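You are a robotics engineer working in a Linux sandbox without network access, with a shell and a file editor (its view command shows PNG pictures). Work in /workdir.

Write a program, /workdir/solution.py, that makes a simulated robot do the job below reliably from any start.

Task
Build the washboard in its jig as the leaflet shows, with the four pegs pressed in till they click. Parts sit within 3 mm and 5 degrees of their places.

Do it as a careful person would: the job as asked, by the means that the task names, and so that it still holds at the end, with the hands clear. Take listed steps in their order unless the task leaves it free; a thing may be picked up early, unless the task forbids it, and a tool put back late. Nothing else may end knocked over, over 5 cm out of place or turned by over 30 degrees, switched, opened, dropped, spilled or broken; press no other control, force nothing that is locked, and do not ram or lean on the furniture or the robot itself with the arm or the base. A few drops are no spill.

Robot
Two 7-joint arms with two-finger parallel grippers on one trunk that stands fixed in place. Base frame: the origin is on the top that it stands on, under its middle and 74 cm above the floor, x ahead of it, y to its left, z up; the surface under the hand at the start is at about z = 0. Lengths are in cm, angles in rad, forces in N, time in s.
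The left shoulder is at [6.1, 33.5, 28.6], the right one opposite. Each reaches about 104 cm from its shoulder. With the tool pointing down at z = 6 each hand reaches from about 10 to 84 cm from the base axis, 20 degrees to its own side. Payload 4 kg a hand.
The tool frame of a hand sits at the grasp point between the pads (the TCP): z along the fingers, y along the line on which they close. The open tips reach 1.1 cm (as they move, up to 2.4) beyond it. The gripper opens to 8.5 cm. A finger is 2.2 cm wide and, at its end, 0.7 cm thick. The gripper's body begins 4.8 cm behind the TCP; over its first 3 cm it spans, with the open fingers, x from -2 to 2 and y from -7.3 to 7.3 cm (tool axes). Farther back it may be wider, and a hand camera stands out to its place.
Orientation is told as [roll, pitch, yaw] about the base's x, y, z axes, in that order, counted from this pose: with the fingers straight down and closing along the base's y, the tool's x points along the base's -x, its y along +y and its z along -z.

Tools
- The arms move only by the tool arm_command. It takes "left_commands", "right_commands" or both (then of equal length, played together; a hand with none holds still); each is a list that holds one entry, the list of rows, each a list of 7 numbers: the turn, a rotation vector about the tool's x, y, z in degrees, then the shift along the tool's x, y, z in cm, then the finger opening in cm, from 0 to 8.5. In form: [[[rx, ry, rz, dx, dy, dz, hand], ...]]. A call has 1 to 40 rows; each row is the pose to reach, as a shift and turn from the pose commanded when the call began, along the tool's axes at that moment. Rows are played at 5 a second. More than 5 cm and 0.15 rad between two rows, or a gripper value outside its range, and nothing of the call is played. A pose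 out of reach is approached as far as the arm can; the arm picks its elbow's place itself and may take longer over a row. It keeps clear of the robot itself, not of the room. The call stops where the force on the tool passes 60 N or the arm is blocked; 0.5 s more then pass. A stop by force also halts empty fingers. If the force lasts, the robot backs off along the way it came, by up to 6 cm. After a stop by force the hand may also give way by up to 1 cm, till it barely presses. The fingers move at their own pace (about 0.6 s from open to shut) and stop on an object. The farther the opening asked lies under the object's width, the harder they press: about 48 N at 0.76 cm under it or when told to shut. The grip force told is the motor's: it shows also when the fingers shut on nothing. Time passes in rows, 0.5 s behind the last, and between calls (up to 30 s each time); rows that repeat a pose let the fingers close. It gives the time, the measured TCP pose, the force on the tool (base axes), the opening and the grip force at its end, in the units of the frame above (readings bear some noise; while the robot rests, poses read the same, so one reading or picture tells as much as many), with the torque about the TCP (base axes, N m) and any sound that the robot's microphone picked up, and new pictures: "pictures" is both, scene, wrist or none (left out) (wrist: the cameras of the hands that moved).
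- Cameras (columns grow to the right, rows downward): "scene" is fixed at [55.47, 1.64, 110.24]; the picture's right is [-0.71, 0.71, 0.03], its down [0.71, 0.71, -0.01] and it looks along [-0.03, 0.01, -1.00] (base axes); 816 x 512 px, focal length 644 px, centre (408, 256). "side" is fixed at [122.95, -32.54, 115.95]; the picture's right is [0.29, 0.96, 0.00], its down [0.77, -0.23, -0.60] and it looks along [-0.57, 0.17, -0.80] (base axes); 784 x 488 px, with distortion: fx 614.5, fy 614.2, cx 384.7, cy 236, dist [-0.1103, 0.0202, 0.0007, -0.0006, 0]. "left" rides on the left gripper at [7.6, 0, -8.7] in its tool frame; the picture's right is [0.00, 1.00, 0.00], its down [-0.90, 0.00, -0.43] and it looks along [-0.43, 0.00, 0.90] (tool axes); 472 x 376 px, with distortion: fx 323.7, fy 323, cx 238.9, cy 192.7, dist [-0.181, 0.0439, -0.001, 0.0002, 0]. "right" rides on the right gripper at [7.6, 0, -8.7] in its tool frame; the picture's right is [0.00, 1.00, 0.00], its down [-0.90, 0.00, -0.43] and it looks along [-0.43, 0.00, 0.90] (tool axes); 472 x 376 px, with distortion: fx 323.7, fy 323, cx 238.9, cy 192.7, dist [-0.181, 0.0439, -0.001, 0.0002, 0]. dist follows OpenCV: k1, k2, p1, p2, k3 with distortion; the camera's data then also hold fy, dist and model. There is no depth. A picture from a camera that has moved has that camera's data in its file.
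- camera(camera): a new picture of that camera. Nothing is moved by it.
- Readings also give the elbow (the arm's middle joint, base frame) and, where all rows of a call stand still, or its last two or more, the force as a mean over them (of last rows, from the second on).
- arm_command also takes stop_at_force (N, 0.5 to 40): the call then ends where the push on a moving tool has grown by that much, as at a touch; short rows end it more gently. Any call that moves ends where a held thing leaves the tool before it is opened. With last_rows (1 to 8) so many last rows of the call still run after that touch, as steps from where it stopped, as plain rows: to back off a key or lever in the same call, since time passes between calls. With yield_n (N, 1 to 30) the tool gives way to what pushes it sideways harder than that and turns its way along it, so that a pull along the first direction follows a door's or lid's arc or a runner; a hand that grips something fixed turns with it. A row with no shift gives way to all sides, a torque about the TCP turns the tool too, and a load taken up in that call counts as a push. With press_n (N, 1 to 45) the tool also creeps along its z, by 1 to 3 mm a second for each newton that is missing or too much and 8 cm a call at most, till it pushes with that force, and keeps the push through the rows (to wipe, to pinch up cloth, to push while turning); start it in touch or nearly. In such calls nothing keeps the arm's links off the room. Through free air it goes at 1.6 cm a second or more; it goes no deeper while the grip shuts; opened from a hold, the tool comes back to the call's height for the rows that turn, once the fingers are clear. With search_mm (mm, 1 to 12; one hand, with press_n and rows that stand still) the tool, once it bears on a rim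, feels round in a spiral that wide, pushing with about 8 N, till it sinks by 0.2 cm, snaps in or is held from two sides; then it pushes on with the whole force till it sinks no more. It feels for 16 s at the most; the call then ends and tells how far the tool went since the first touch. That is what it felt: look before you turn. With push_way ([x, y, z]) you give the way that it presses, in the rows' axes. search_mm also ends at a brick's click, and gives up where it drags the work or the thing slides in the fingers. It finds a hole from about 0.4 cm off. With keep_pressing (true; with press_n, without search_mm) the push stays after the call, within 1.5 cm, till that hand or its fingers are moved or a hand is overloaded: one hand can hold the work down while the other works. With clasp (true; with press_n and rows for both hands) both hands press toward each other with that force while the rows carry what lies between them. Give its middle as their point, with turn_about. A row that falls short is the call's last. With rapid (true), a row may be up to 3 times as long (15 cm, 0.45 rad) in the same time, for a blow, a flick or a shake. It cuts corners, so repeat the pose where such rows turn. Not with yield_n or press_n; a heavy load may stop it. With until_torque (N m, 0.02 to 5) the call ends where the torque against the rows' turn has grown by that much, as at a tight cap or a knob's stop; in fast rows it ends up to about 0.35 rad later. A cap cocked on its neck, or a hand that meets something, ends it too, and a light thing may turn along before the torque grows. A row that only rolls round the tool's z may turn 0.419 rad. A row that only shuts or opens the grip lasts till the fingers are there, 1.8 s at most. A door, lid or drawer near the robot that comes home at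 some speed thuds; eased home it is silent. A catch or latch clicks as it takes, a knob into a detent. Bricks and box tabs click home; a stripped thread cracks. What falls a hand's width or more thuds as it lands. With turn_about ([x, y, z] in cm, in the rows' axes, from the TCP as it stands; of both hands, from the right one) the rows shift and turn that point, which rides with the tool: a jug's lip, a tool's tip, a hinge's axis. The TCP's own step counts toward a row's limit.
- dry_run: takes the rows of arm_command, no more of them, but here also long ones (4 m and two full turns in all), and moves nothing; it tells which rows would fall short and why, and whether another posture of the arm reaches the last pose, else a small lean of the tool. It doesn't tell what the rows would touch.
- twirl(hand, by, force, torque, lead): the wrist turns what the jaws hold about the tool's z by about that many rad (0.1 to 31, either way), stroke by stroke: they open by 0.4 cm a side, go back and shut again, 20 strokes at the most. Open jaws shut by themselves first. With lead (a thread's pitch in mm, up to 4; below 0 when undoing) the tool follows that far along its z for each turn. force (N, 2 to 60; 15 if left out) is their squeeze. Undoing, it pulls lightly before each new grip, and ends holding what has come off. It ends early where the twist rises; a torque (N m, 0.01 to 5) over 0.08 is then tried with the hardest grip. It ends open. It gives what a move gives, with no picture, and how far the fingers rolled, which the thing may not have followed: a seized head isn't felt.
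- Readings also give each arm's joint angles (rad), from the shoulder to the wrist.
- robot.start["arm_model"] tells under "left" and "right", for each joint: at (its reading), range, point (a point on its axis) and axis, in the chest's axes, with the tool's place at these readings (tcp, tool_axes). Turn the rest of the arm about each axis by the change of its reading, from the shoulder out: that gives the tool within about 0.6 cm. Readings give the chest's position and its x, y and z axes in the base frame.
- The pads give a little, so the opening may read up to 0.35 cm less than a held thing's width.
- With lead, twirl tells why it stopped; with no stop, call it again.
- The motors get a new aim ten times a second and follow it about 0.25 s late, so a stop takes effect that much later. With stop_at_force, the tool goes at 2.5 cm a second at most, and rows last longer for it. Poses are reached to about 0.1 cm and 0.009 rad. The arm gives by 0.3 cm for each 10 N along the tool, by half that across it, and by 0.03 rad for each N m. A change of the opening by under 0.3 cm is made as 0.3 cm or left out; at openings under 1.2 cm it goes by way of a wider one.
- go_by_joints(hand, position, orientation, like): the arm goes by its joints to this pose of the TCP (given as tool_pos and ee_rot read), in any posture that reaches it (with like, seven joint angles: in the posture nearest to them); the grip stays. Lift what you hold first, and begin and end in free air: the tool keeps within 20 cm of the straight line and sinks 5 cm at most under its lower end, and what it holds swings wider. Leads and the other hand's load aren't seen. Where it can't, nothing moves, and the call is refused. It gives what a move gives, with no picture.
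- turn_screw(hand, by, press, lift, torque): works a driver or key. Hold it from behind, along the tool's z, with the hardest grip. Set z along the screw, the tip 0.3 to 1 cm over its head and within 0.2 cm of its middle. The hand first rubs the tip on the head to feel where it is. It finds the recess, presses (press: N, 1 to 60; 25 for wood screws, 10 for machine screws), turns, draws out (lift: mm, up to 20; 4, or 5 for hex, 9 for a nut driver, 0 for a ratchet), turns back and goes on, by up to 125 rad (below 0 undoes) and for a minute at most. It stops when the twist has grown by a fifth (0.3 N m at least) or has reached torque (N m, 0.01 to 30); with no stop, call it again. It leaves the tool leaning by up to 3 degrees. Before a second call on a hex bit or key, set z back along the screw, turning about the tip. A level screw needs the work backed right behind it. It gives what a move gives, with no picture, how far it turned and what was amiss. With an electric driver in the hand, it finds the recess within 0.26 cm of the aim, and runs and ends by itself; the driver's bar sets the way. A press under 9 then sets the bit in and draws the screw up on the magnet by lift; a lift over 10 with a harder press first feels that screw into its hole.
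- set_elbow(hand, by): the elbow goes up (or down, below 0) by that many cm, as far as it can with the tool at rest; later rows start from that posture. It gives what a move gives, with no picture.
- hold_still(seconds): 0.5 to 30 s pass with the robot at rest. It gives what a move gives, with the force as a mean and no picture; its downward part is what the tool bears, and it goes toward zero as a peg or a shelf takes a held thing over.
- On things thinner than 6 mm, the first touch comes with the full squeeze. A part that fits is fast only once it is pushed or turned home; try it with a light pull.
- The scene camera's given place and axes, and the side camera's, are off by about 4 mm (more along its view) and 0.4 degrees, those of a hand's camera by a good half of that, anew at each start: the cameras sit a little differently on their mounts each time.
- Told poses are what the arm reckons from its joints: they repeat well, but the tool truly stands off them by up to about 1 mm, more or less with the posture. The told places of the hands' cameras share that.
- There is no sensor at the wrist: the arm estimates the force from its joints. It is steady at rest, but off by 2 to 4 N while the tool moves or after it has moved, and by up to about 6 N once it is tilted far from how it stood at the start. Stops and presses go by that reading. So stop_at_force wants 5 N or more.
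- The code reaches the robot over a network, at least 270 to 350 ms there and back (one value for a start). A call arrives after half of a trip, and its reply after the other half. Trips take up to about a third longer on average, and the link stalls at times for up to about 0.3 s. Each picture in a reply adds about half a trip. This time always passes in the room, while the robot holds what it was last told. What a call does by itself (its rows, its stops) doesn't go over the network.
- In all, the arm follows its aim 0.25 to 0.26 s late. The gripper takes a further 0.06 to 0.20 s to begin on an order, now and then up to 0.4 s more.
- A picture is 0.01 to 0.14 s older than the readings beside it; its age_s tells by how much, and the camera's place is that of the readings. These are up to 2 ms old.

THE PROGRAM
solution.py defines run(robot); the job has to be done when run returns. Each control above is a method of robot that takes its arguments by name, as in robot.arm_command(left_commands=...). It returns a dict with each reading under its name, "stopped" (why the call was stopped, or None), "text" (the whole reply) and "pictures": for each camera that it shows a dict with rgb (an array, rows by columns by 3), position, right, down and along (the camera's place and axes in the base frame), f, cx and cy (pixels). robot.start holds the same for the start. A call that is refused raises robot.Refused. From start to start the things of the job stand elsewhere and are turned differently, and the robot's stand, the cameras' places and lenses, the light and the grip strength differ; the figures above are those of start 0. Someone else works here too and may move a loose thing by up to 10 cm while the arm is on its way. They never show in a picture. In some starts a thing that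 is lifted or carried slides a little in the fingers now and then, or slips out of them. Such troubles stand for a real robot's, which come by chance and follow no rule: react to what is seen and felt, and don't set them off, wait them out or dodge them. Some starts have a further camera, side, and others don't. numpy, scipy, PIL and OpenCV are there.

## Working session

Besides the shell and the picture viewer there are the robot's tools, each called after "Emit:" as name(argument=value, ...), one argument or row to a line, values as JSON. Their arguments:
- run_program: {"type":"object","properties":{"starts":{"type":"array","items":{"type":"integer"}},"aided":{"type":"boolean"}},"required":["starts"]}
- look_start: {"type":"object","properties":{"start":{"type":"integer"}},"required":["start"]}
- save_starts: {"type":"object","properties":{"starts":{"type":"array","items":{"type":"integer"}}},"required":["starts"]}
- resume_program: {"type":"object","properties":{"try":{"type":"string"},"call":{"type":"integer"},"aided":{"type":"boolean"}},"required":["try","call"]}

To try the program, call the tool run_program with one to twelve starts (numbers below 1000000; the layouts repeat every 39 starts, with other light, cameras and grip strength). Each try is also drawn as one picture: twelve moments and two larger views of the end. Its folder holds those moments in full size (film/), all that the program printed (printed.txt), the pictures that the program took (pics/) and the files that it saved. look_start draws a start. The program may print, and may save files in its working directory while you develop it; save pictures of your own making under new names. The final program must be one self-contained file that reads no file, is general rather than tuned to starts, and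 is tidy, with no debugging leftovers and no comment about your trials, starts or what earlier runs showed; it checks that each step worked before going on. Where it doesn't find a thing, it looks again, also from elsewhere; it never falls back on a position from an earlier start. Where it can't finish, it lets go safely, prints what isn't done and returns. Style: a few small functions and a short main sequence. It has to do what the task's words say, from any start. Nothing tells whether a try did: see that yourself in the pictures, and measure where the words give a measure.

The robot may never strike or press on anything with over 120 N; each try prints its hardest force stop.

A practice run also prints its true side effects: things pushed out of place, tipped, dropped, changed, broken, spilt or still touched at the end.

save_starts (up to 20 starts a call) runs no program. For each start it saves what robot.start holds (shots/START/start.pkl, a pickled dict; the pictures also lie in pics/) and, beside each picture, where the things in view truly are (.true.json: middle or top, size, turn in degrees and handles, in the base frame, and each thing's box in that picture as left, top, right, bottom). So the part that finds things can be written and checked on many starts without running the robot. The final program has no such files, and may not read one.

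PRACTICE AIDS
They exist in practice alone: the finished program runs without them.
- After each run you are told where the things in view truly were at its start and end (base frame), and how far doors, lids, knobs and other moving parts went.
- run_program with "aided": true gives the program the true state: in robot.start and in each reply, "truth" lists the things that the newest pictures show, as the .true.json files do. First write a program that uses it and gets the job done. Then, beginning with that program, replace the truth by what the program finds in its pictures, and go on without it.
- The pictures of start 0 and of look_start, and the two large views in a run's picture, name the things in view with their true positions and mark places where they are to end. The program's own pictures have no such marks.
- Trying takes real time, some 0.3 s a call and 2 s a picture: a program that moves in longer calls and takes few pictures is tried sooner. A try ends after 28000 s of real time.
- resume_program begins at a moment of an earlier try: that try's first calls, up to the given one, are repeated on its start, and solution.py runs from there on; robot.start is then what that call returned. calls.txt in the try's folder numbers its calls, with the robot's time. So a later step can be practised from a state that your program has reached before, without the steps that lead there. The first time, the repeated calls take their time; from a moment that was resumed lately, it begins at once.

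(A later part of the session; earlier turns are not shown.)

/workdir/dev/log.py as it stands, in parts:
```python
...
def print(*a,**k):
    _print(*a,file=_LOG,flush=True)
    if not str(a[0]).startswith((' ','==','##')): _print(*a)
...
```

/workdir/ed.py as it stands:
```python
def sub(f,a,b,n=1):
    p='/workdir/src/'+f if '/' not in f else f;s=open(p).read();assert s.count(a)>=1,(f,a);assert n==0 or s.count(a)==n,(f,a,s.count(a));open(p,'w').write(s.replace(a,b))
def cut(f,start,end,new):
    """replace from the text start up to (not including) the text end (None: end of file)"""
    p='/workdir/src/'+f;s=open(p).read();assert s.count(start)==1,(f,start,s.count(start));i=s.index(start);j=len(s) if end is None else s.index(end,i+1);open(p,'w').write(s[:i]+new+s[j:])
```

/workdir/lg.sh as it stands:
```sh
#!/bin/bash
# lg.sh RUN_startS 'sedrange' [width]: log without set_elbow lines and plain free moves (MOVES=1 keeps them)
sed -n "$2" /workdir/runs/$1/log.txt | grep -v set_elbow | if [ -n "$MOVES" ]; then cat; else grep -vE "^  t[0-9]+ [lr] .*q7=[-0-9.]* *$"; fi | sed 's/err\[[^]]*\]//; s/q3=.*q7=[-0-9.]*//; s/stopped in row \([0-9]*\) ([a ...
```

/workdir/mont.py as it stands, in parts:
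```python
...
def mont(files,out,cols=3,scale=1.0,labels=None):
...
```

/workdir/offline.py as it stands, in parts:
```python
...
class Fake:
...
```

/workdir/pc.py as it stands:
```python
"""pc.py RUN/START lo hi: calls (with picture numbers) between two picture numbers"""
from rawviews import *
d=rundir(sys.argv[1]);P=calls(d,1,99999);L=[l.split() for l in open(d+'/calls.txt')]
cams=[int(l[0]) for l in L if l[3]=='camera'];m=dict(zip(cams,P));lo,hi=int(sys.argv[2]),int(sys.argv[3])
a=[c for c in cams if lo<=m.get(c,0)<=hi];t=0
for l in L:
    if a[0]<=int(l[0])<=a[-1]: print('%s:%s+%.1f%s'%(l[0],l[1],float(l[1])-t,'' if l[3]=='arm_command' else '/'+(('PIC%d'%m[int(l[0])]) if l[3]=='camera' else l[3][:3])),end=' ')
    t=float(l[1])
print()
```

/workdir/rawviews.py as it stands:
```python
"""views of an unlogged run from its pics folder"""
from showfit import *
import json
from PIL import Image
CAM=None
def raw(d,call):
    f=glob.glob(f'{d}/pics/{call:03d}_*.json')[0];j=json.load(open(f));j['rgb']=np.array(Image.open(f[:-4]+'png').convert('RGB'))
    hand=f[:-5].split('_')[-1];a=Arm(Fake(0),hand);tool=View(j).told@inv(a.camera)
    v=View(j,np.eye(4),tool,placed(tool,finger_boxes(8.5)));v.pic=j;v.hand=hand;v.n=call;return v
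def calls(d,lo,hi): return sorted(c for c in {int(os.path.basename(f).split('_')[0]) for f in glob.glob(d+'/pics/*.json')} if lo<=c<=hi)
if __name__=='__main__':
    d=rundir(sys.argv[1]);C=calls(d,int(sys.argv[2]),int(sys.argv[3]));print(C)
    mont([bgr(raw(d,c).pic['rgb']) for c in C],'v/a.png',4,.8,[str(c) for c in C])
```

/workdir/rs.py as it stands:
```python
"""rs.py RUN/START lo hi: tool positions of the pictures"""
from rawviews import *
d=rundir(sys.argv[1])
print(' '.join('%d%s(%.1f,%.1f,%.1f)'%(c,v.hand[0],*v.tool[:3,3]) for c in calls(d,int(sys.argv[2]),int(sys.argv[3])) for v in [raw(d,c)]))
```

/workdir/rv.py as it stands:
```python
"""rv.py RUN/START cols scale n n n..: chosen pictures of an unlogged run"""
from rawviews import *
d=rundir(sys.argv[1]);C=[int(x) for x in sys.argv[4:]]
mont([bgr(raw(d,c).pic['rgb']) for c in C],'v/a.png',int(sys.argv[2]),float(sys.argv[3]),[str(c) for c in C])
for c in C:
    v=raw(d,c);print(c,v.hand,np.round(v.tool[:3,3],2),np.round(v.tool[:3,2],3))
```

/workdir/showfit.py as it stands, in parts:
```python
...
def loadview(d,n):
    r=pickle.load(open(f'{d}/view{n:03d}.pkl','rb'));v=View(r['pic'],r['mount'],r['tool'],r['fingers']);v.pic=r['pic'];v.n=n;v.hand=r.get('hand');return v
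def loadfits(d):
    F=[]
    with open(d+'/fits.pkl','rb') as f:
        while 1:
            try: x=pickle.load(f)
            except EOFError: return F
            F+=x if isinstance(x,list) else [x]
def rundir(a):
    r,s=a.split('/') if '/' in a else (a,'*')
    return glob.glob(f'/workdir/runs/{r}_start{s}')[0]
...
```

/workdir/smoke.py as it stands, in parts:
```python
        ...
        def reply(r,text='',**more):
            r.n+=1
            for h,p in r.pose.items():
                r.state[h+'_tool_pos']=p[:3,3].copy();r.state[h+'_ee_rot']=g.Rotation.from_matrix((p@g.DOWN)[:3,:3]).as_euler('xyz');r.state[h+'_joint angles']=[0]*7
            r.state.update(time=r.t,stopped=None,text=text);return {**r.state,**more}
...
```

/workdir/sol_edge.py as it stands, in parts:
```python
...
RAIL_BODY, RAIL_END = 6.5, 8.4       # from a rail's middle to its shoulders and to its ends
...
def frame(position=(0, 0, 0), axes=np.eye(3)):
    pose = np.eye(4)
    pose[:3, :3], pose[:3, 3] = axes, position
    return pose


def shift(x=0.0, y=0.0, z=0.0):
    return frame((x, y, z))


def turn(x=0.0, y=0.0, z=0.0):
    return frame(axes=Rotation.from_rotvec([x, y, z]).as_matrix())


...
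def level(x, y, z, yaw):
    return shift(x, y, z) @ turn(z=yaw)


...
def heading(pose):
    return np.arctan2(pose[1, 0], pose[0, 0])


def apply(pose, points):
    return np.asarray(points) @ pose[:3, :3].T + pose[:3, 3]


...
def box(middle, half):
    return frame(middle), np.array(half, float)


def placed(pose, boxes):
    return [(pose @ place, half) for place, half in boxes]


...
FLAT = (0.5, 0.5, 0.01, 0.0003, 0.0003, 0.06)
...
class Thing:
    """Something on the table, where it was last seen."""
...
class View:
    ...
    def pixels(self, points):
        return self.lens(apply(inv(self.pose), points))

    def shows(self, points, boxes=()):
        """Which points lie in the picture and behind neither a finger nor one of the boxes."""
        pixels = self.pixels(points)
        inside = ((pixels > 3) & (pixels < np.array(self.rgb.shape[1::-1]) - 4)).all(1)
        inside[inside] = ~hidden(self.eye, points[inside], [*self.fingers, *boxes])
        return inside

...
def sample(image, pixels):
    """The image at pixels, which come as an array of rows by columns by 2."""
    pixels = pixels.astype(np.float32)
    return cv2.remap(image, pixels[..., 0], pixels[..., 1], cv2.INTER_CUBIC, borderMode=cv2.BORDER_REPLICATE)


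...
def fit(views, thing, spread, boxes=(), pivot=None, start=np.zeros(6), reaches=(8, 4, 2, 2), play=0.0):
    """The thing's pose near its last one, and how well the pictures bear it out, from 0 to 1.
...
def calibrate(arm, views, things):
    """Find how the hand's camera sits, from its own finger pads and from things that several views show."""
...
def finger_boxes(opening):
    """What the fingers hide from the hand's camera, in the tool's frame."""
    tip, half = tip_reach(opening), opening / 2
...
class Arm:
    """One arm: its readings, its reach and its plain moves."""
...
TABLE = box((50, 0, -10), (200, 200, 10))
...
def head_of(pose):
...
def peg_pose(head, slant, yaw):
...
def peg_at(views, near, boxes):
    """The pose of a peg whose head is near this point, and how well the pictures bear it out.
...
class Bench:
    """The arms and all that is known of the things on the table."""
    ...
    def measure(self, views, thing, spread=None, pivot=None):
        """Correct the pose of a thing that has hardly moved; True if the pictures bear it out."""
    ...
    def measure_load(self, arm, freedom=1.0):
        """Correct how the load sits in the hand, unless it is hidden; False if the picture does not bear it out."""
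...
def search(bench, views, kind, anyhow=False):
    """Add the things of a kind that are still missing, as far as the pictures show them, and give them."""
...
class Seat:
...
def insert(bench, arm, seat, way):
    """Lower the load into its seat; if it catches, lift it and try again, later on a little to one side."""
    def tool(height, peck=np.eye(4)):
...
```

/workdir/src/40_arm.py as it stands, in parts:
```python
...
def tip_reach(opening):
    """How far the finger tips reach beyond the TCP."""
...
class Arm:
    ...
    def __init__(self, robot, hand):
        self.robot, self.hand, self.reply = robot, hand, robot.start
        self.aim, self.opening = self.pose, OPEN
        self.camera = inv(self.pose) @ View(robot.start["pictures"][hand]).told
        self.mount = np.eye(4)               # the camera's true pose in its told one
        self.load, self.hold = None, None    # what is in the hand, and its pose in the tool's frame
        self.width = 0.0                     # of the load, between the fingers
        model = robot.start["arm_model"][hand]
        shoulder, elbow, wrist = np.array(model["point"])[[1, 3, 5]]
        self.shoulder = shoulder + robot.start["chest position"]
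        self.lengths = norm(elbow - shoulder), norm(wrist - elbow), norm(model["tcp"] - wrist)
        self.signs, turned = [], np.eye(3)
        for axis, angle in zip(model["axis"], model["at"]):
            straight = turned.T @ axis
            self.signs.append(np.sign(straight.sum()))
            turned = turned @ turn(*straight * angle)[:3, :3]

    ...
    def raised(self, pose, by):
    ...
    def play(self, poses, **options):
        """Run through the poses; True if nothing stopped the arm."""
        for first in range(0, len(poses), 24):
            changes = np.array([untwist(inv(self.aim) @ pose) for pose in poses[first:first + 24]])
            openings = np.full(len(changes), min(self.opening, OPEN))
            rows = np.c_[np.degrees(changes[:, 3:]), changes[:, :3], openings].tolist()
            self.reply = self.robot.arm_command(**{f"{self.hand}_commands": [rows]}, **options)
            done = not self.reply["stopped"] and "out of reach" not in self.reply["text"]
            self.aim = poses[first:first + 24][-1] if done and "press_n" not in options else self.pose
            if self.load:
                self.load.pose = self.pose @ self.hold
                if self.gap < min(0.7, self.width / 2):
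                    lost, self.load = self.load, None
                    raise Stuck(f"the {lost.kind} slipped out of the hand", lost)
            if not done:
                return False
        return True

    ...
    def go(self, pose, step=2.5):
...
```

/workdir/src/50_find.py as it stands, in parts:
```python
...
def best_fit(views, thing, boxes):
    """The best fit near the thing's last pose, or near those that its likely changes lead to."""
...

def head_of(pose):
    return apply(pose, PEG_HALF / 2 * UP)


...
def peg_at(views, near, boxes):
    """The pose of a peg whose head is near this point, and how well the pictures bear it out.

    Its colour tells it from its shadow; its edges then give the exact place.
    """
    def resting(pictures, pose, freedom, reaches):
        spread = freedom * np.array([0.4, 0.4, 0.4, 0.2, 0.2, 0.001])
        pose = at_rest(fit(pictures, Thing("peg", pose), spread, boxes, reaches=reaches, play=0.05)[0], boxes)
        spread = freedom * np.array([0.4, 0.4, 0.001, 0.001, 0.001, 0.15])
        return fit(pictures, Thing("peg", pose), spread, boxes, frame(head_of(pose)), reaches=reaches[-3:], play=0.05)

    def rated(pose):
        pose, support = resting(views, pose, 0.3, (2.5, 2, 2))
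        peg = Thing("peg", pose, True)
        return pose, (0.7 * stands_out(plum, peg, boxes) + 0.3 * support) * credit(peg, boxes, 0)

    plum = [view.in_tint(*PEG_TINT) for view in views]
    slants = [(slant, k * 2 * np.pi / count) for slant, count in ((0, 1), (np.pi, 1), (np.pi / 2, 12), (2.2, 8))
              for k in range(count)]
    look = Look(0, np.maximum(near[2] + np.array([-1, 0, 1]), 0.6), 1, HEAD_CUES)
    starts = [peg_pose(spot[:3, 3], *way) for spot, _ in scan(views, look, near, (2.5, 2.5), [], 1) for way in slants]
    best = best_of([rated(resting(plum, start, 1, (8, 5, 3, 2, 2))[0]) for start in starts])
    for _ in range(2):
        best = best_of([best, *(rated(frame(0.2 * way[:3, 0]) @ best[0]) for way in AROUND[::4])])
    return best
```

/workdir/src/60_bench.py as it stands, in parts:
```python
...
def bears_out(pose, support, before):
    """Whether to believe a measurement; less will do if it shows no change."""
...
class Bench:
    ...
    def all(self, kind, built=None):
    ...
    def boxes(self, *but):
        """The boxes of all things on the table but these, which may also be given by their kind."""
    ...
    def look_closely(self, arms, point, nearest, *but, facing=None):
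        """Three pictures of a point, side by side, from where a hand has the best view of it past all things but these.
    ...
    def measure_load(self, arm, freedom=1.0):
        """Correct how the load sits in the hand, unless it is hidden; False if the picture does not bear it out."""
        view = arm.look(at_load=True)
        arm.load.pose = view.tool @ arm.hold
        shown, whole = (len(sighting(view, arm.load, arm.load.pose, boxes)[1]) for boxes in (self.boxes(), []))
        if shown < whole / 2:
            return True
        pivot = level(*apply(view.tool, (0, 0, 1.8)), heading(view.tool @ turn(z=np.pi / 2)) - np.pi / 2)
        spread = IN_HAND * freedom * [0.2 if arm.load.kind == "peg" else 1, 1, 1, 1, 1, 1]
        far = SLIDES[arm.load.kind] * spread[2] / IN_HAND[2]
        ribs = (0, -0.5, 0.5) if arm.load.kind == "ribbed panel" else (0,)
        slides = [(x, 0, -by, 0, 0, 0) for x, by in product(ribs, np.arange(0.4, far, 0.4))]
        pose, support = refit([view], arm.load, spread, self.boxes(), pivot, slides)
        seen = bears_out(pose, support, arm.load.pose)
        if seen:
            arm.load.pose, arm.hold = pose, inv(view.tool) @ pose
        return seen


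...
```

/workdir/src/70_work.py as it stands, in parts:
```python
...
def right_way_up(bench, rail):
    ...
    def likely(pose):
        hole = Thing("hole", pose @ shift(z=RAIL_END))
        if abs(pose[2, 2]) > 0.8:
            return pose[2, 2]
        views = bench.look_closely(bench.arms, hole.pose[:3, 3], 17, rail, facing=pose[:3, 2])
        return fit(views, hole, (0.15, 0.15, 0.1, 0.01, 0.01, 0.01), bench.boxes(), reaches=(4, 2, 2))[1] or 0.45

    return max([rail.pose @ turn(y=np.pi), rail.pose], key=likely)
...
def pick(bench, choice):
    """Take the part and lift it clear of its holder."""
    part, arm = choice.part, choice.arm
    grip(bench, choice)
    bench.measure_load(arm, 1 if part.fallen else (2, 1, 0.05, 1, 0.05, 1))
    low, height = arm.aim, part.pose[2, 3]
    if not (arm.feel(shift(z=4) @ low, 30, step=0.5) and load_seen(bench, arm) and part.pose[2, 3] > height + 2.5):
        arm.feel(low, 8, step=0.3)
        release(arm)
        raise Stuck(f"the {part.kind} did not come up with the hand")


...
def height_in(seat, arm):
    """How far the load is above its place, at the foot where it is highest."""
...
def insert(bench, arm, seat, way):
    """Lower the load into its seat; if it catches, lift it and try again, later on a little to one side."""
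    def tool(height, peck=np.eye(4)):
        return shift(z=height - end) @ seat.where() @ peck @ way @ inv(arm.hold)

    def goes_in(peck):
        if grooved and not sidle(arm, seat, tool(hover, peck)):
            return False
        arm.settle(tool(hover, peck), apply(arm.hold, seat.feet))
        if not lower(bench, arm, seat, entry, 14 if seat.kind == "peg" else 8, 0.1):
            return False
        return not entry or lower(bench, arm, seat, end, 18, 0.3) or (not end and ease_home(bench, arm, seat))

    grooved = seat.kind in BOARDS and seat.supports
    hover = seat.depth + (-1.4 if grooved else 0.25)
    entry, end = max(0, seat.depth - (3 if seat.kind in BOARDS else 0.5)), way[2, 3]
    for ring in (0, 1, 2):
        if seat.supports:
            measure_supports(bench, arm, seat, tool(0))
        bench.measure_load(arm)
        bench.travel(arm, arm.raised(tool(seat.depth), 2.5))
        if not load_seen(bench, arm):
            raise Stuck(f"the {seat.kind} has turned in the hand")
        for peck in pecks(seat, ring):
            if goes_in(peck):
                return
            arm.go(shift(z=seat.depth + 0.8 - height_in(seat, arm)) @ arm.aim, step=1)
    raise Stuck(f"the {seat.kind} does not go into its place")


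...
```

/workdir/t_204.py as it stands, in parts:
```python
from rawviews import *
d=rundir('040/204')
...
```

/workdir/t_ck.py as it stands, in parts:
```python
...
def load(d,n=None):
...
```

View /workdir/v/a.png

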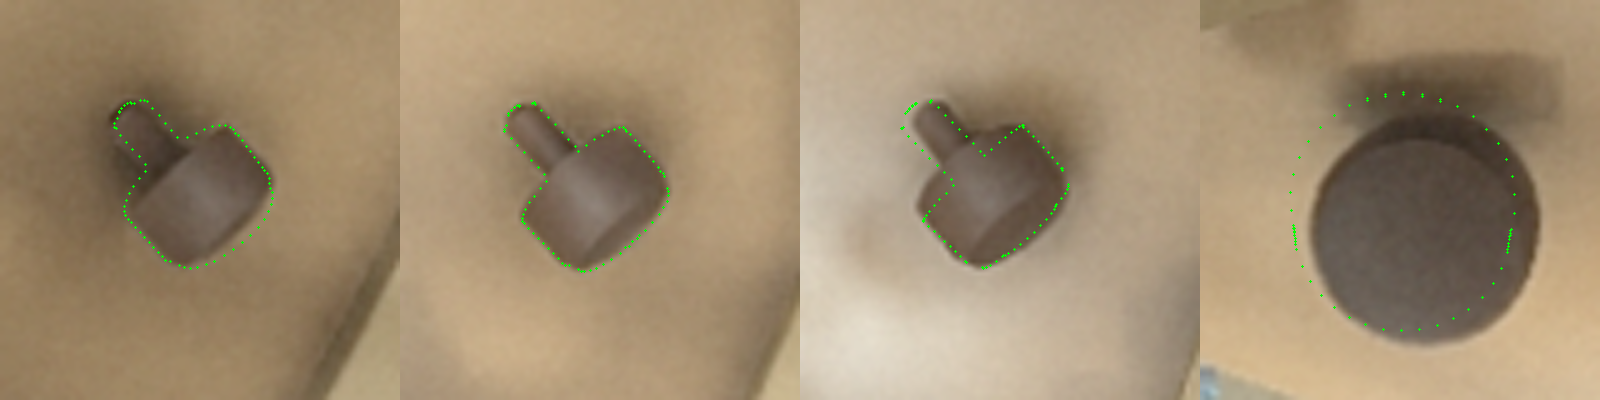

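```bash
cd /workdir && cp -r src src_good3b 2>/dev/null; cat > rawcal.py <<'E'
"""raw views with the camera's mount found from the finger pads and a few parts"""
from rawviews import *
_M={}
def mount_of(d,hand):
    if (d,hand) not in _M:
        C=[c for c in calls(d,1,45) if raw(d,c).hand==hand];V=[raw(d,c) for c in C]
        a=Arm(Fake(0),hand);a.robot=type('R',(),{'start':{'pictures':{hand:V[0].pic}}})
        calibrate(a,[],[])
        b=Bench.__new__(Bench);b.things=[];b.leads={};b.refuted=[];b.hints=[];b.arms=[];b.bases=[]
        for v in V: v.pose=v.told@a.mount
        for k in ('leg','jig','rail'): search(b,V,k)
        calibrate(a,V,b.things);_M[d,hand]=a.mount
    return _M[d,hand]
def cal(d,c):
    v=raw(d,c);v.pose=v.told@mount_of(d,v.hand);return v
E
python - <<'E'
import sys;sys.path.insert(0,'/workdir')
from ed import sub
sub('50_find.py','''    slants = [(slant, k * 2 * np.pi / count) for slant, count in ((0, 1), (np.pi, 1), (np.pi / 2, 12), (2.2, 8))
              for k in range(count)]
''','''    slants = [(slant, k * 2 * np.pi / count)
              for slant, count in ((0, 1), (1, 10), (np.pi / 2, 12), (2.2, 8), (np.pi, 1)) for k in range(count)]
''')
E
cat offline.py | head -30; sed -i 's/from rawviews import/from rawcal import/; s/raw(d,/cal(d,/g' t_204.py; time OMP_NUM_THREADS=1 python t_204.py; cat t_pegset.py | head -40
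```

```text
"""dev helpers: the program's code in a namespace + fake robot from saved starts"""
import sys,pickle,numpy as np,cv2,glob,os,time
exec(''.join(open(f).read() for f in sorted(glob.glob('/workdir/src/[0-9]*.py'))))
from tr import truth
from mont import mont
np.set_printoptions(precision=2,suppress=True,linewidth=200)
class Fake:
    Refused=Exception
    def __init__(s,n): s.start=pickle.load(open(f'/workdir/shots/{n%39}/start.pkl','rb'))
NAMES={'washboard jig':'jig','washboard leg':'leg','washboard rail':'rail','washboard leaflet':'leaflet','rail board':'rail tray','leg board':'leg tray'}
def true_poses(s):
    out=[]
    for t in truth(s%39):
        k=NAMES.get(t['name'],t['name']);c=list(t['centre'])
        if k in('jig','leaflet','rail tray','leg tray','panel board','pen pot'): c[2]=0
        out.append((k,level(*c,np.radians(t['yaw'])),t))
    return out
def bgr(im): return np.clip(im,0,255).astype(np.uint8)[:,:,::-1].copy()
def survey_views(d,tag='survey',mounts=None):
    V=[]
    for r in pickle.load(open(d+'/survey.pkl','rb')):
        if tag in (None,r['tag']):
            v=View(r['pic'],mounts[r['hand']] if mounts else np.eye(4),r['tool'],placed(r['tool'],finger_boxes(r['gap'])));v.hand=r['hand'];v.pic=r['pic'];V.append(v)
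    return V
def calib(views,things,others=[],verbose=False):
    x=np.zeros(6+3*len(things))
    def poses(x): return [t.pose@level(*x[6+3*k:8+3*k],0,x[8+3*k]) for k,t in enumerate(things)]
    for reaches in ((6,4),(3,2),(2,2)):
        P=poses(x)
        for v in views: v.pose=v.told@twist(x[:6])
(829, 831, 833) head [38.92 24.97  1.12] slant 58 [ 0.3  -0.79  0.54] 0.7200396923862111
(774, 776, 778) head [38.95 24.97  1.12] slant 58 [ 0.3  -0.79  0.53] 0.6848645423345443
"""collect all close peg looks of logged runs -> v/pegset.pkl"""
from ckpt import *
S=[]
for d in sorted(glob.glob('runs/02[68]_start*')+glob.glob('runs/029_start*')+glob.glob('runs/03*_start*')):
    if not os.path.exists(d+'/fits.pkl'): continue
    F=loadfits(d);s=int(d.split('start')[1]);T=[np.array(t['centre']) for t in truth(s%39) if t['name']=='peg']
    L=open(d+'/log.txt').read().split('\n');down=None
    for l in L:
        m=re.search(r'SETDOWN peg \[([-\d. ]+)\|',l)
        if m: down=np.array(m[1].split(),float)
        if l.startswith('####') : down=None
        m=re.search(r'fit#(\d+) pegAT|fit#(\d+) peg AT',l)
        if m:
            k=int(m[1] or m[2]);f=F[k-1];near=f['prior'][:3,3];t=min(T,key=lambda t:norm((t-near)[:2]))
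            S.append(dict(d=d,k=k,views=f['views'],near=near,boxes=f['boxes'],old=(f['pose'],f['sup']),true=t if norm((t-near)[:2])<2.3 else None,down=down))
pickle.dump(S,open('v/pegset.pkl','wb'));print(len(S),sum(s['true'] is not None for s in S),sum(s['down'] is not None for s in S))
for i,s in enumerate(S[:0]):
    if s['true'] is not None and (norm(s['old'][0][:3,3]-s['true'])>.25 or s['old'][1]<.7) or s['true'] is None and s['down'] is None: print(i,s['d'][5:],s['k'],s['near'],s['true'],s['old'][0][:3,3],'%.2f'%s['old'][1])
real	0m19.419s
user	0m19.221s
sys	0m0.208s
```

View /workdir/v/a.png

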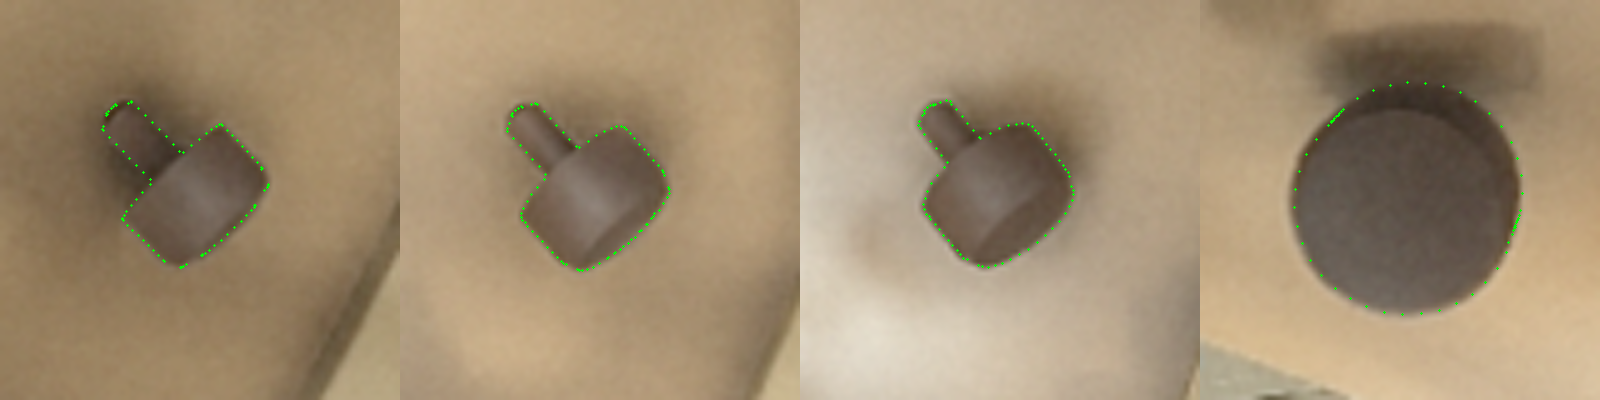

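```bash
cd /workdir; nproc; OMP_NUM_THREADS=1 python t_pegset.py; cat > t_pegre.py <<'E'
from showfit import *
from multiprocessing import Pool
S=pickle.load(open('v/pegset.pkl','rb'));S=[s for s in S if int(s['d'][5:8])>=30]
sl=lambda p:np.degrees(np.arccos(np.clip(p[2,2],-1,1)))
def f(s):
    return peg_at([loadview(s['d'],n) for n in s['views']],s['near'],s['boxes'])
if __name__=='__main__':
    R=Pool().map(f,S);pickle.dump(R,open('v/pegre.pkl','wb'));print(len(S))
    for s,(p,u) in zip(S,R):
        o,ou=s['old']
        if abs(sl(p)-sl(o))>1 or round(sl(p)) not in (0,90,180): print(s['d'][5:],s['k'],'old %.0f %.2f new %.0f %.2f'%(sl(o),ou,sl(p),u),head_of(p),None if s['true'] is None else s['true'])
E
time OMP_NUM_THREADS=1 timeout 560 python t_pegre.py
```

```text
2
482 311 126
real	9m20.019s
user	0m0.444s
sys	0m0.055s
```

```bash
cd /workdir && pkill -f t_pegre.py; python - <<'E'
s=open('t_pegre.py').read()
s=s.replace("def f(s):","S=[s for k,s in enumerate(S) if s['old'][1]>.42 and (round(sl(s['old'][0])) not in (0,90,180) or k%3==0)]\ndef f(s):")
open('t_pegre.py','w').write(s)
E
(OMP_NUM_THREADS=1 nohup python t_pegre.py > v/pegre.txt 2>&1 &); grep -h "snap" runs/03[0139]_*/log.txt | grep -o "{'[a-z_]*': [0-9]*" | sort | uniq -c; grep -h "press_n': \(20\|32\|45\)" runs/03[0139]_*/log.txt | grep -v snap | cut -c1-200 | head -20; ./lg.sh 039_start190 '/#### press/,/####/p' 200 | head -20
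```

```text
    151 {'press_n': 20
     32 {'press_n': 32
  t1172 l n10 [46.44 -6.35 21.95 | lean -0.5 -0.6 yaw 60.2] err[-0.03 -0.26 0.22|0.8 0.2 -0.0] F[-0.1, 1.4, 19.2] T[0.15, 0.2, 0.08] gap 0.00/32 q3=0.3 q7=1.4 {'press_n': 20} 
  t975 l n10 [42.94 -13.20 21.89 | lean -0.8 -0.4 yaw 60.2] err[0.06 -0.19 0.22|0.8 0.3 -0.0] F[-1.0, 2.3, 19.6] T[0.02, 0.04, 0.05] gap 0.00/31 q3=0.2 q7=1.3 {'press_n': 20} 
  t1129 r n10 [34.84 2.73 22.01 | lean 0.6 -0.5 yaw 150.2] err[0.05 -0.21 0.12|0.7 0.1 -0.1] F[-4.2, -0.6, 19.6] T[-0.02, -0.51, -0.01] gap 0.00/29 q3=0.1 q7=-1.4 {'press_n': 20} 
  t1227 r n10 [46.31 -10.57 21.95 | lean 0.3 -0.6 yaw 120.0] err[-0.00 -0.09 0.22|0.7 -0.1 -0.1] F[-3.1, 0.2, 19.7] T[-0.1, -0.29, 0.06] gap 0.00/39 q3=-0.1 q7=-1.6 {'press_n': 20} 
  t1374 r n10 [45.99 -5.76 21.92 | lean 0.4 -0.5 yaw -45.0] err[-0.00 0.17 0.23|-0.7 -0.2 0.1] F[-3.8, -1.5, 20.2] T[0.01, -0.2, 0.11] gap 0.00/39 q3=-0.1 q7=1.7 {'press_n': 20} 
  t1513 r n10 [46.01 7.79 21.95 | lean 0.6 -0.6 yaw -45.1] err[0.01 0.17 0.29|-0.7 0.0 -0.0] F[-2.6, -1.8, 19.7] T[-0.04, -0.19, 0.23] gap 0.00/39 q3=0.1 q7=1.6 {'press_n': 20} 
  t1063 l n10 [48.07 -3.96 21.86 | lean -0.5 -0.8 yaw 59.8] err[0.04 -0.11 0.29|0.9 0.2 -0.0] F[0.6, 1.1, 20.7] T[-0.03, 0.4, -0.02] gap 0.00/31 q3=0.1 q7=1.4 {'press_n': 20} 
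  t1680 r n10 [52.95 -15.24 21.93 | lean 0.3 -0.8 yaw 149.9] err[0.10 -0.20 0.17|0.7 0.4 -0.0] F[-2.3, -1.9, 20.3] T[0.24, 0.07, 0.12] gap 0.00/26 q3=0.2 q7=-0.8 {'press_n': 20} 
  t1399 r n10 [40.83 -0.75 21.90 | lean 0.4 -0.5 yaw 165.1] err[0.10 -0.18 0.25|0.5 0.5 -0.0] F[-2.2, -1.5, 20.2] T[-0.13, -0.23, 0.02] gap 0.00/35 q3=-0.4 q7=-1.2 {'press_n': 20} 
  t1056 r n10 [44.01 -7.13 21.87 | lean 0.0 -0.6 yaw 135.0] err[0.01 -0.19 0.25|0.6 0.3 -0.0] F[-2.9, -1.5, 20.9] T[-0.02, -0.47, 0.17] gap 0.00/35 q3=-0.2 q7=-1.5 {'press_n': 20} 
  t1233 r n10 [45.81 7.54 21.96 | lean 0.7 -0.7 yaw -60.0] err[0.01 0.09 0.24|-0.9 0.2 -0.1] F[-0.4, -1.0, 19.9] T[-0.24, 0.27, 0.07] gap 0.00/27 q3=0.2 q7=1.4 {'press_n': 20} 
  t1155 r n10 [44.40 -6.84 21.88 | lean 0.2 -0.2 yaw -29.8] err[-0.05 0.22 0.21|-0.5 -0.3 -0.1] F[1.2, -0.5, 19.9] T[0.01, 0.4, -0.1] gap 0.00/28 q3=-0.3 q7=1.9 {'press_n': 20} 
  t1004 l n10 [40.92 -13.63 21.95 | lean -0.6 -0.8 yaw 60.3] err[0.08 -0.21 0.23|0.9 0.3 -0.1] F[-0.7, 0.6, 19.6] T[0.38, 0.08, 0.03] gap 0.00/38 q3=-0.2 q7=1.1 {'press_n': 20} 
  t1195 l n10 [40.93 -6.34 21.92 | lean -0.7 -0.4 yaw 60.2] err[-0.01 -0.16 0.22|0.7 0.2 -0.0] F[-0.8, 1.3, 20.1] T[0.19, -0.01, 0.03] gap 0.00/38 q3=0.2 q7=1.3 {'press_n': 20} 
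  t1202 r n10 [46.46 -18.05 21.93 | lean 0.1 -0.5 yaw 150.1] err[0.03 -0.12 0.22|0.5 0.3 -0.0] F[0.4, 2.5, 18.9] T[-0.35, 0.37, 0.12] gap 0.00/36 q3=0.3 q7=-0.8 {'press_n': 20} 
  t1469 l n10 [45.92 7.22 21.88 | lean -0.2 -0.4 yaw -135.1] err[0.02 0.12 0.23|-0.6 0.1 0.0] F[0.2, 0.5, 20.1] T[-0.08, 0.17, -0.25] gap 0.00/26 q3=0.4 q7=-1.2 {'press_n': 20} 
  t832 r n10 [47.45 -16.65 21.85 | lean 0.2 -0.6 yaw 74.9] err[-0.15 -0.18 0.30|0.4 -0.5 0.1] F[-0.7, -2.0, 19.6] T[0.06, 0.12, 0.11] gap 0.00/27 q3=0.1 q7=-2.2 {'press_n': 20} 
  t907 r n10 [46.55 -9.43 21.91 | lean 0.2 -0.5 yaw 89.9] err[-0.11 -0.18 0.22|0.7 -0.3 0.0] F[-1.2, -0.1, 19.6] T[-0.13, 0.01, 0.06] gap 0.00/27 q3=-0.0 q7=-2.1 {'press_n': 20} 
  t1077 r n10 [44.48 9.04 21.86 | lean 0.8 -0.6 yaw 105.1] err[-0.04 -0.11 0.27|0.7 -0.8 0.1] F[0.2, -2.1, 19.6] T[-0.04, 0.12, 0.03] gap 0.00/27 q3=0.1 q7=-2.1 {'press_n': 20} 
  t838 r n10 [41.27 -12.97 21.86 | lean 0.2 -0.2 yaw 90.3] err[-0.04 -0.07 0.22|0.3 -0.2 0.0] F[-1.4, -0.9, 19.4] T[0.08, -0.06, 0.01] gap 0.00/29 q3=0.3 q7=-2.0 {'press_n': 20} 
#### press peg
 settled miss [ 0. -0.02 -0.04 0. -0.02 -0.04] feet [ 52.67 -15.87 20.53 52.67 -15.87 20.53]
 t789 r n19 [52.71 -15.86 22.03 | lean -0.1 0.1 yaw 75.1] F[-1.6, 0.9, -1.9] gap 0.00/34 {sf6} TOUCH 13
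 t792 r n10 [52.93 -15.70 21.49 | lean 0.2 -0.7 yaw 75.2] F[-4.5, 1.0, 20.6] gap 0.00/32 {'press_n': 20} heard: snap
== checkpoint 456 ['peg']
#### start_peg peg
#### press peg
 settled miss [-0.02 0.03 0.03 -0.02 0.03 0.03] feet [ 47.49 -10.74 20.66 47.49 -10.74 20.66]
 t861 r n19 [47.51 -10.72 22.10 | lean -0.1 -0.1 yaw 90.0] F[1.1, 0.7, -0.8] gap 0.00/34 {sf6} TOUCH 13
 t864 r n10 [47.66 -10.60 21.51 | lean 0.3 -0.8 yaw 90.0] F[-1.1, 0.3, 20.4] gap 0.00/31 {'press_n': 20} heard: snap
== checkpoint 495 ['peg']
#### start_peg peg
#### press peg
 settled miss [-0. 0.02 -0.02 -0. 0.02 -0.02] feet [43.93 -7.22 20.6 43.93 -7.22 20.6 ]
 t1127 l n19 [43.94 -7.28 22.12 | lean -0.1 0.1 yaw 60.0] F[-0.2, -1.3, 2.4] gap 0.00/32 {sf6} TOUCH 13
 t1129 l n10 [44.05 -7.31 21.51 | lean -0.7 -0.3 yaw 60.0] F[-3.7, 2.5, 20.8] gap 0.00/32 {'press_n': 20} heard: snap
== checkpoint 619 ['peg']
#### start_peg peg
#### press peg
 settled miss [ 0. -0. 0.01 0. -0. 0.01] feet [34.47 2.45 20.65 34.47 2.45 20.65]
```

```bash
cd /workdir && cat > t_tilt.py <<'E'
import re,glob,numpy as np
rows=[]
for d in sorted(glob.glob('runs/03[0139]_start*')):
    try: L=open(d+'/log.txt').read().split('\n')
    except: continue
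    cur=None
    for l in L:
        m=re.search(r'PICK peg (\w+) slant (\d+) w([\d.]+)',l)
        if m: cur=dict(d=d[5:],slant=int(m[2]),w=float(m[3]),dl=[],sup=[],low=[],tool=None);rows.append(cur)
        elif l.startswith('####') or 'SETDOWN' in l: cur=None
        elif cur is not None:
            m=re.search(r'peg INHAND.*sup ([\d.]+).*delta \[([-\d. ]+)\|([-\d. ]+)\]',l)
            if m and not cur['low']: cur['dl'].append(float(m[3].split()[1]));cur['sup'].append(float(m[1]))
            m=re.search(r'LOWER peg to \S+ (\w+) heights \[ *([-\d.]+)',l)
            if m: cur['low'].append(float(m[2]))
rows=[r for r in rows if r['low']]
import collections
G=collections.defaultdict(list)
for r in rows: G[r['slant']].append(r)
for k in sorted(G):
    R=G[k];t=np.array([sum(x for x,s in zip(r['dl'],r['sup']) if s>.4) for r in R]);h=np.array([r['low'][-1] for r in R])
    print(k,len(R),'tilt change mean %.1f sd %.1f max %.1f'%(t.mean(),t.std(),abs(t).max()),'missed first',sum(len(r['low'])>1 for r in R),'final height mean %.2f max %.2f'%(h.mean(),h.max()),'sup min %.2f'%min(min(r['sup']) for r in R))
for r in rows:
    if len(r['low'])>1 or r['low'][-1]>.15: print(r['d'],r['slant'],r['w'],r['low'],r['dl'],r['sup'])
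E
python t_tilt.py; cat > t_205.py <<'E'
from rawcal import *
d=rundir('040/205')
V=[cal(d,c) for c in (652,654,656)]
pose,sup=peg_at(V,np.array((45.2,-36.4,1.)),[TABLE])
print('head',head_of(pose).round(2),'slant %.0f'%np.degrees(np.arccos(pose[2,2])),pose[:3,2].round(2),sup)
v=cal(d,667);hold=inv(v.tool)@pose;print('hold axis',hold[:3,2],np.degrees(np.arctan2(hold[0,2],-hold[2,2])),head_of(hold))
for c in (667,669,674,681,683,688):
    v=cal(d,c);v.fingers=placed(v.tool,finger_boxes(1.8));h=hold.copy();h[1,3]-=head_of(h)[1]
    piv=level(*apply(v.tool,(0,0,1.8)),heading(v.tool@turn(z=np.pi/2))-np.pi/2)
    p,s=fit([v],Thing('peg',v.tool@h),(.2,.06,.2,.01,.15,.01),[],piv,reaches=(4,2,2,2));q=inv(v.tool)@p
    print(c,'sup %.2f'%s,'tilt %.1f'%np.degrees(np.arctan2(q[0,2],-q[2,2])),'head',head_of(q),'tip',apply(p,(0,0,-1.2)))
V=[cal(d,c) for c in (672,674,676)]
for v in V: v.fingers=placed(v.tool,finger_boxes(1.8)+[box((0,0,1.8),(1,1,1))])
p,s=fit(V,Thing('hole',shift(40.9,-1,17.9)),FLAT);print('hole',p[:3,3],s)
V=[cal(d,c) for c in (681,683)]
for v in V: v.fingers=[]
p,s=fit(V,Thing('hole',p),FLAT);print('hole from the slanted views',p[:3,3],s)
E
OMP_NUM_THREADS=1 python t_205.py
```

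```text
0 80 tilt change mean 0.7 sd 0.6 max 2.8 missed first 1 final height mean -0.01 max 0.13 sup min 0.40
30 7 tilt change mean -0.5 sd 1.5 max 4.0 missed first 1 final height mean 0.04 max 0.14 sup min 0.36
75 80 tilt change mean 0.2 sd 0.5 max 3.2 missed first 3 final height mean -0.03 max 0.08 sup min 0.20
90 16 tilt change mean 0.8 sd 0.3 max 1.3 missed first 1 final height mean -0.07 max -0.01 sup min 0.42
030_start105 75 3.1 [0.51, 0.51, 0.51, 0.5, -0.05] [0.1, -0.1, -0.3, 0.0] [0.89, 0.97, 0.94, 0.93]
030_start99 75 3.1 [0.42, 0.41, 0.0] [0.4, -0.2, 0.0, -0.0, 0.0] [0.81, 0.93, 0.93, 0.68, 0.75]
031_start112 75 3.1 [0.52, 0.52, 0.58, 0.59, 0.6, 0.59, 0.6, 0.57, 0.46, -0.08] [-0.1, -0.2, 0.4, 0.6, -0.3] [0.72, 0.84, 1.0, 0.98, 0.85]
031_start116 0 3.1 [0.65, 0.13] [0.1, 0.9, -0.1, -0.2, -0.0] [0.98, 0.98, 1.0, 1.0, 0.62]
031_start131 90 3.1 [0.46, 0.49, -0.01] [0.3, 0.1, 0.0, -0.0, 0.3] [0.65, 0.66, 0.65, 0.95, 0.82]
033_start173 30 3.1 [0.54, 0.08] [0.2, -0.9, 0.3, 0.2, -0.4] [0.8, 0.87, 0.9, 0.79, 0.83]
head [ 45.1  -36.6    0.94] slant 90 [-0.54 -0.84 -0.  ] 0.7254587817713452
hold axis [ 0.97  0.   -0.26] 75.1877152464943 [-0.32 -0.06  2.07]
667 sup 0.43 tilt 76.9 head [-0.16 -0.01  1.92] tip [ 45.92 -35.21   1.1 ]
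669 sup 0.98 tilt 74.6 head [-0.22 -0.01  1.99] tip [ 45.93 -35.1    4.93]
674 sup 0.95 tilt 74.0 head [-0.22 -0.01  1.98] tip [40.96  1.09 22.14]
681 sup 0.73 tilt 77.6 head [-0.14 -0.03  1.9 ] tip [40.32  0.01 20.64]
683 sup 0.95 tilt 74.5 head [-0.2  -0.01  1.96] tip [40.39 -0.13 22.52]
688 sup 0.95 tilt 76.0 head [-0.17 -0.01  1.94] tip [40.39 -0.1  18.13]
hole [40.96 -1.08 17.9 ] 0.8793815918552065
hole from the slanted views [40.93 -1.03 17.9 ] 0.8590714916947734
```

```bash
cd /workdir && cat > t_205b.py <<'E'
from rawcal import *
d=rundir('040/205')
V=[cal(d,c) for c in (652,654,656)]
pose=peg_pose(np.array([45.1,-36.6,.94]),np.pi/2,np.arctan2(-.84,-.54))
peg=Thing('peg',pose,True)
b=Bench.__new__(Bench);b.things=[];a=Arm(Fake(0),'right');b.arms=[a]
v=cal(d,664);v.fingers=placed(v.tool,finger_boxes(3.1))
print(b.measure([v],peg,(0.5,0.5,0.003,0.001,0.001,0.03),frame(peg.pose[:3,3])),head_of(peg.pose))
for dx,dz in ((0,0),(.1,0),(-.1,0),(0,.1),(0,-.1),(.1,-.1),(-.1,.1)):
    v=cal(d,667);h=inv(v.tool)@peg.pose;h[1,3]-=head_of(h)[1];h=shift(dx,0,dz)@h
    a.load,a.hold=peg,h;keep=peg.pose;out=['start %s'%head_of(h)]
    for c in (667,669,677,681,683,688):
        v=cal(d,c);v.fingers=placed(v.tool,finger_boxes(1.8));a.look=lambda at_load,v=v:v
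        ok=b.measure_load(a);out.append('%d %s %s %.0f'%(c,'ok' if ok else 'NO',head_of(a.hold)[[0,2]],np.degrees(np.arctan2(a.hold[0,2],-a.hold[2,2]))))
    peg.pose=keep;print(' | '.join(out))
E
OMP_NUM_THREADS=1 python t_205b.py; cat v/pegre.txt
```

```text
True [ 45.05 -36.67   0.94]
start [-0.24 -0.    2.05] | 667 ok [-0.19  1.95] 77 | 669 ok [-0.2   1.97] 77 | 677 ok [-0.19  1.96] 76 | 681 ok [-0.19  1.96] 76 | 683 ok [-0.19  1.96] 76 | 688 ok [-0.18  1.95] 76
start [-0.14 -0.    2.05] | 667 ok [-0.17  1.92] 76 | 669 ok [-0.18  1.93] 75 | 677 ok [-0.18  1.94] 75 | 681 ok [-0.18  1.94] 75 | 683 ok [-0.18  1.95] 75 | 688 ok [-0.18  1.94] 75
start [-0.34 -0.    2.05] | 667 ok [-0.33  2.08] 76 | 669 ok [-0.3   2.12] 75 | 677 ok [-0.28  2.07] 75 | 681 ok [-0.26  2.05] 75 | 683 ok [-0.24  2.03] 75 | 688 ok [-0.22  2.  ] 75
start [-0.24 -0.    2.15] | 667 ok [-0.    2.86] 70 | 669 ok [0.   2.85] 70 | 677 NO [0.   2.85] 70 | 681 NO [0.   2.85] 70 | 683 ok [-0.93  3.11] 72 | 688 ok [-0.93  3.11] 72
start [-0.24 -0.    1.95] | 667 ok [-0.22  1.98] 75 | 669 ok [-0.22  1.99] 75 | 677 ok [-0.21  1.98] 75 | 681 ok [-0.2   1.97] 75 | 683 ok [-0.2   1.97] 75 | 688 ok [-0.19  1.95] 75
start [-0.14 -0.    1.95] | 667 ok [-0.15  1.89] 76 | 669 ok [-0.16  1.91] 75 | 677 ok [-0.17  1.92] 76 | 681 ok [-0.17  1.93] 75 | 683 ok [-0.18  1.94] 75 | 688 ok [-0.17  1.93] 75
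start [-0.34 -0.    2.15] | 667 ok [-0.35  2.11] 76 | 669 ok [-0.32  2.15] 76 | 677 ok [-0.31  2.12] 75 | 681 ok [-0.22  2.01] 76 | 683 ok [-0.21  2.  ] 76 | 688 ok [-0.2   1.98] 76
```

```bash
cd /workdir && python - <<'E'
import sys;sys.path.insert(0,'/workdir')
from ed import sub
# clicks are heard in any call
sub('40_arm.py','''        self.width = 0.0                     # of the load, between the fingers
''','''        self.width = 0.0                     # of the load, between the fingers
        self.clicked = False                 # whether a peg has been heard to snap in
''')
sub('40_arm.py','''            done = not self.reply["stopped"] and''','''            self.clicked |= "snap" in str(self.reply.get("heard"))
            done = not self.reply["stopped"] and''')
# a held peg is between the pads
sub('60_bench.py','''        seen = bears_out(pose, support, arm.load.pose)
        if seen:
            arm.load.pose, arm.hold''','''        beyond_tips = arm.load.kind == "peg" and head_of(inv(view.tool) @ pose)[2] > tip_reach(arm.width) + 0.1
        seen = bears_out(pose, support, arm.load.pose) and not beyond_tips
        if seen:
            arm.load.pose, arm.hold''')
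sub('70_work.py','''    bench.measure_load(arm, 1 if part.fallen else (2, 1, 0.05, 1, 0.05, 1))
''','''    if part.kind != "peg":                        # down there, a peg's shadow may pass for its head
        bench.measure_load(arm, 1 if part.fallen else (2, 1, 0.05, 1, 0.05, 1))
''')
# rise clear after a failed insertion
sub('70_work.py','''            arm.go(shift(z=seat.depth + 0.8 - height_in(seat, arm)) @ arm.aim, step=1)
    raise Stuck''','''            arm.go(shift(z=seat.depth + 0.8 - height_in(seat, arm)) @ arm.aim, step=1)
        arm.go(arm.raised(arm.aim, 3))
    raise Stuck''')
# which end of a rail has the hole
sub('50_find.py','''def head_of(pose):''','''def hole_seen(views, end, boxes):
    """1 if the pictures show a dark hole in the end of a tenon, -1 if they show it plain, 0 if they don't show it."""
    points, votes = apply(end, [(x, y, 0.02) for x, y in product(np.linspace(-0.35, 0.35, 7), repeat=2)]), []
    for view in views:
        if (view.eye - end[:3, 3]) @ end[:3, 2] > 0.3 * norm(view.eye - end[:3, 3]) and view.shows(points, boxes).all():
            dark, light = np.percentile(sample(view.rgb[..., 0], view.pixels(points)[None]), (20, 85))
            votes.append(np.clip(4 * np.log((light + 8) / (dark + 8)) - 1.6, -1, 1))
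    return np.mean(votes or 0)


def head_of(pose):''')
sub('70_work.py','''        hole = Thing("hole", pose @ shift(z=RAIL_END))
        if abs(pose[2, 2]) > 0.8:
            return pose[2, 2]
        views = bench.look_closely(bench.arms, hole.pose[:3, 3], 17, rail, facing=pose[:3, 2])
        return fit(views, hole, (0.15, 0.15, 0.1, 0.01, 0.01, 0.01), bench.boxes(), reaches=(4, 2, 2))[1] or 0.45
''','''        end = pose @ shift(z=RAIL_END)
        if abs(pose[2, 2]) > 0.8:
            return pose[2, 2]
        views = bench.look_closely(bench.arms, end[:3, 3], 17, rail, facing=pose[:3, 2])
        return hole_seen(views, end, bench.boxes(rail))
''')
E
cat > t_hole.py <<'E'
from rawcal import *
import re
ims=[];LL=[]
def show(views,end,boxes,tag):
    raws=[]
    pts=apply(end,[(x,y,.02) for x,y in product(np.linspace(-.35,.35,7),repeat=2)])
    for v in views:
        c=(v.eye-end[:3,3])@end[:3,2]/norm(v.eye-end[:3,3]);dk,li=np.percentile(sample(v.rgb[...,0],v.pixels(pts)[None]),(20,85))
        raws.append('c%.2f%s %.2f'%(c,'' if v.shows(pts,boxes).all() else 'H',np.log((li+8)/(dk+8))))
    h=hole_seen(views,end,boxes);print(tag,'%.2f'%h,raws)
    if views:
        v=views[len(views)//2];p=v.pixels(end[None,:3,3])[0].astype(int);im=np.pad(bgr(v.pic['rgb']),((25,25),(25,25),(0,0)));p=np.clip(p,0,[471,375])
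        ims.append(cv2.resize(im[p[1]:p[1]+50,p[0]:p[0]+50],None,fx=3,fy=3,interpolation=cv2.INTER_CUBIC));LL.append('%d %.1f'%(len(ims),h))
for d in sorted(glob.glob('runs/0[23]*_start*')):
    if not os.path.exists(d+'/fits.pkl') or 'WAYUP' not in open(d+'/log.txt').read(): continue
    F=loadfits(d)
    for l in open(d+'/log.txt'):
        m=re.search(r'fit#(\d+) holePLAIN',l)
        if m:
            f=F[int(m[1])-1];show([loadview(d,n) for n in f['views']],f['prior'],f['boxes'],'%d %s old %.2f'%(len(ims)+1,d[5:],f['sup']))
d=rundir('040/200')
V=[cal(d,c) for c in (412,414,416)]
best=max((best_fit(V,Thing('rail',level(68,y,1.2,np.radians(a))@turn(y=np.pi/2)@turn(z=z),True),[TABLE]) for y in (-39.5,-40.5) for a in (-80,-90,-100) for z in (0,np.pi/2)),key=lambda r:r[1]);P=best[0];print(P[:3,3],P[:3,2],best[1])
for C in ((424,426,428),(430,432,434),(321,323,325),(327,329,331)):
    for fl in (0,np.pi): show([cal(d,c) for c in C],P@turn(y=fl)@shift(z=RAIL_END),[],'%d 200 %s %s'%(len(ims)+1,C,(P@turn(y=fl))[:3,2]))
mont(ims,'v/a.png',10,1,LL)
E
OMP_NUM_THREADS=1 python t_hole.py; cat v/pegre.txt
```

```text
[ 67.89 -39.21   0.63] [ 0.02 -0.98 -0.2 ] 0.12194843932297911
1 200 (424, 426, 428) [ 0.02 -0.98 -0.2 ] 0.00 ['c-0.84 0.03', 'c-0.91 0.02', 'c-0.95H 0.63']
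2 200 (424, 426, 428) [-0.02  0.98  0.2 ] -1.00 ['c0.38 0.02', 'c0.60 0.02', 'c0.78 0.09']
3 200 (430, 432, 434) [ 0.02 -0.98 -0.2 ] 0.00 ['c-0.76 0.02', 'c-0.81 0.02', 'c-0.83 0.02']
4 200 (430, 432, 434) [-0.02  0.98  0.2 ] 0.00 ['c0.20H 0.04', 'c0.34H 0.05', 'c0.44H 0.02']
5 200 (321, 323, 325) [ 0.02 -0.98 -0.2 ] 0.00 ['c-0.76 0.04', 'c-0.81 0.02', 'c-0.81H 0.03']
6 200 (321, 323, 325) [-0.02  0.98  0.2 ] 0.00 ['c-0.32H 0.00', 'c-0.12H 0.09', 'c0.08H 0.00']
7 200 (327, 329, 331) [ 0.02 -0.98 -0.2 ] 0.00 ['c-0.66 0.02', 'c-0.77 0.02', 'c-0.85 0.02']
8 200 (327, 329, 331) [-0.02  0.98  0.2 ] -1.00 ['c0.15 0.05', 'c0.35 0.03', 'c0.55 0.03']
```

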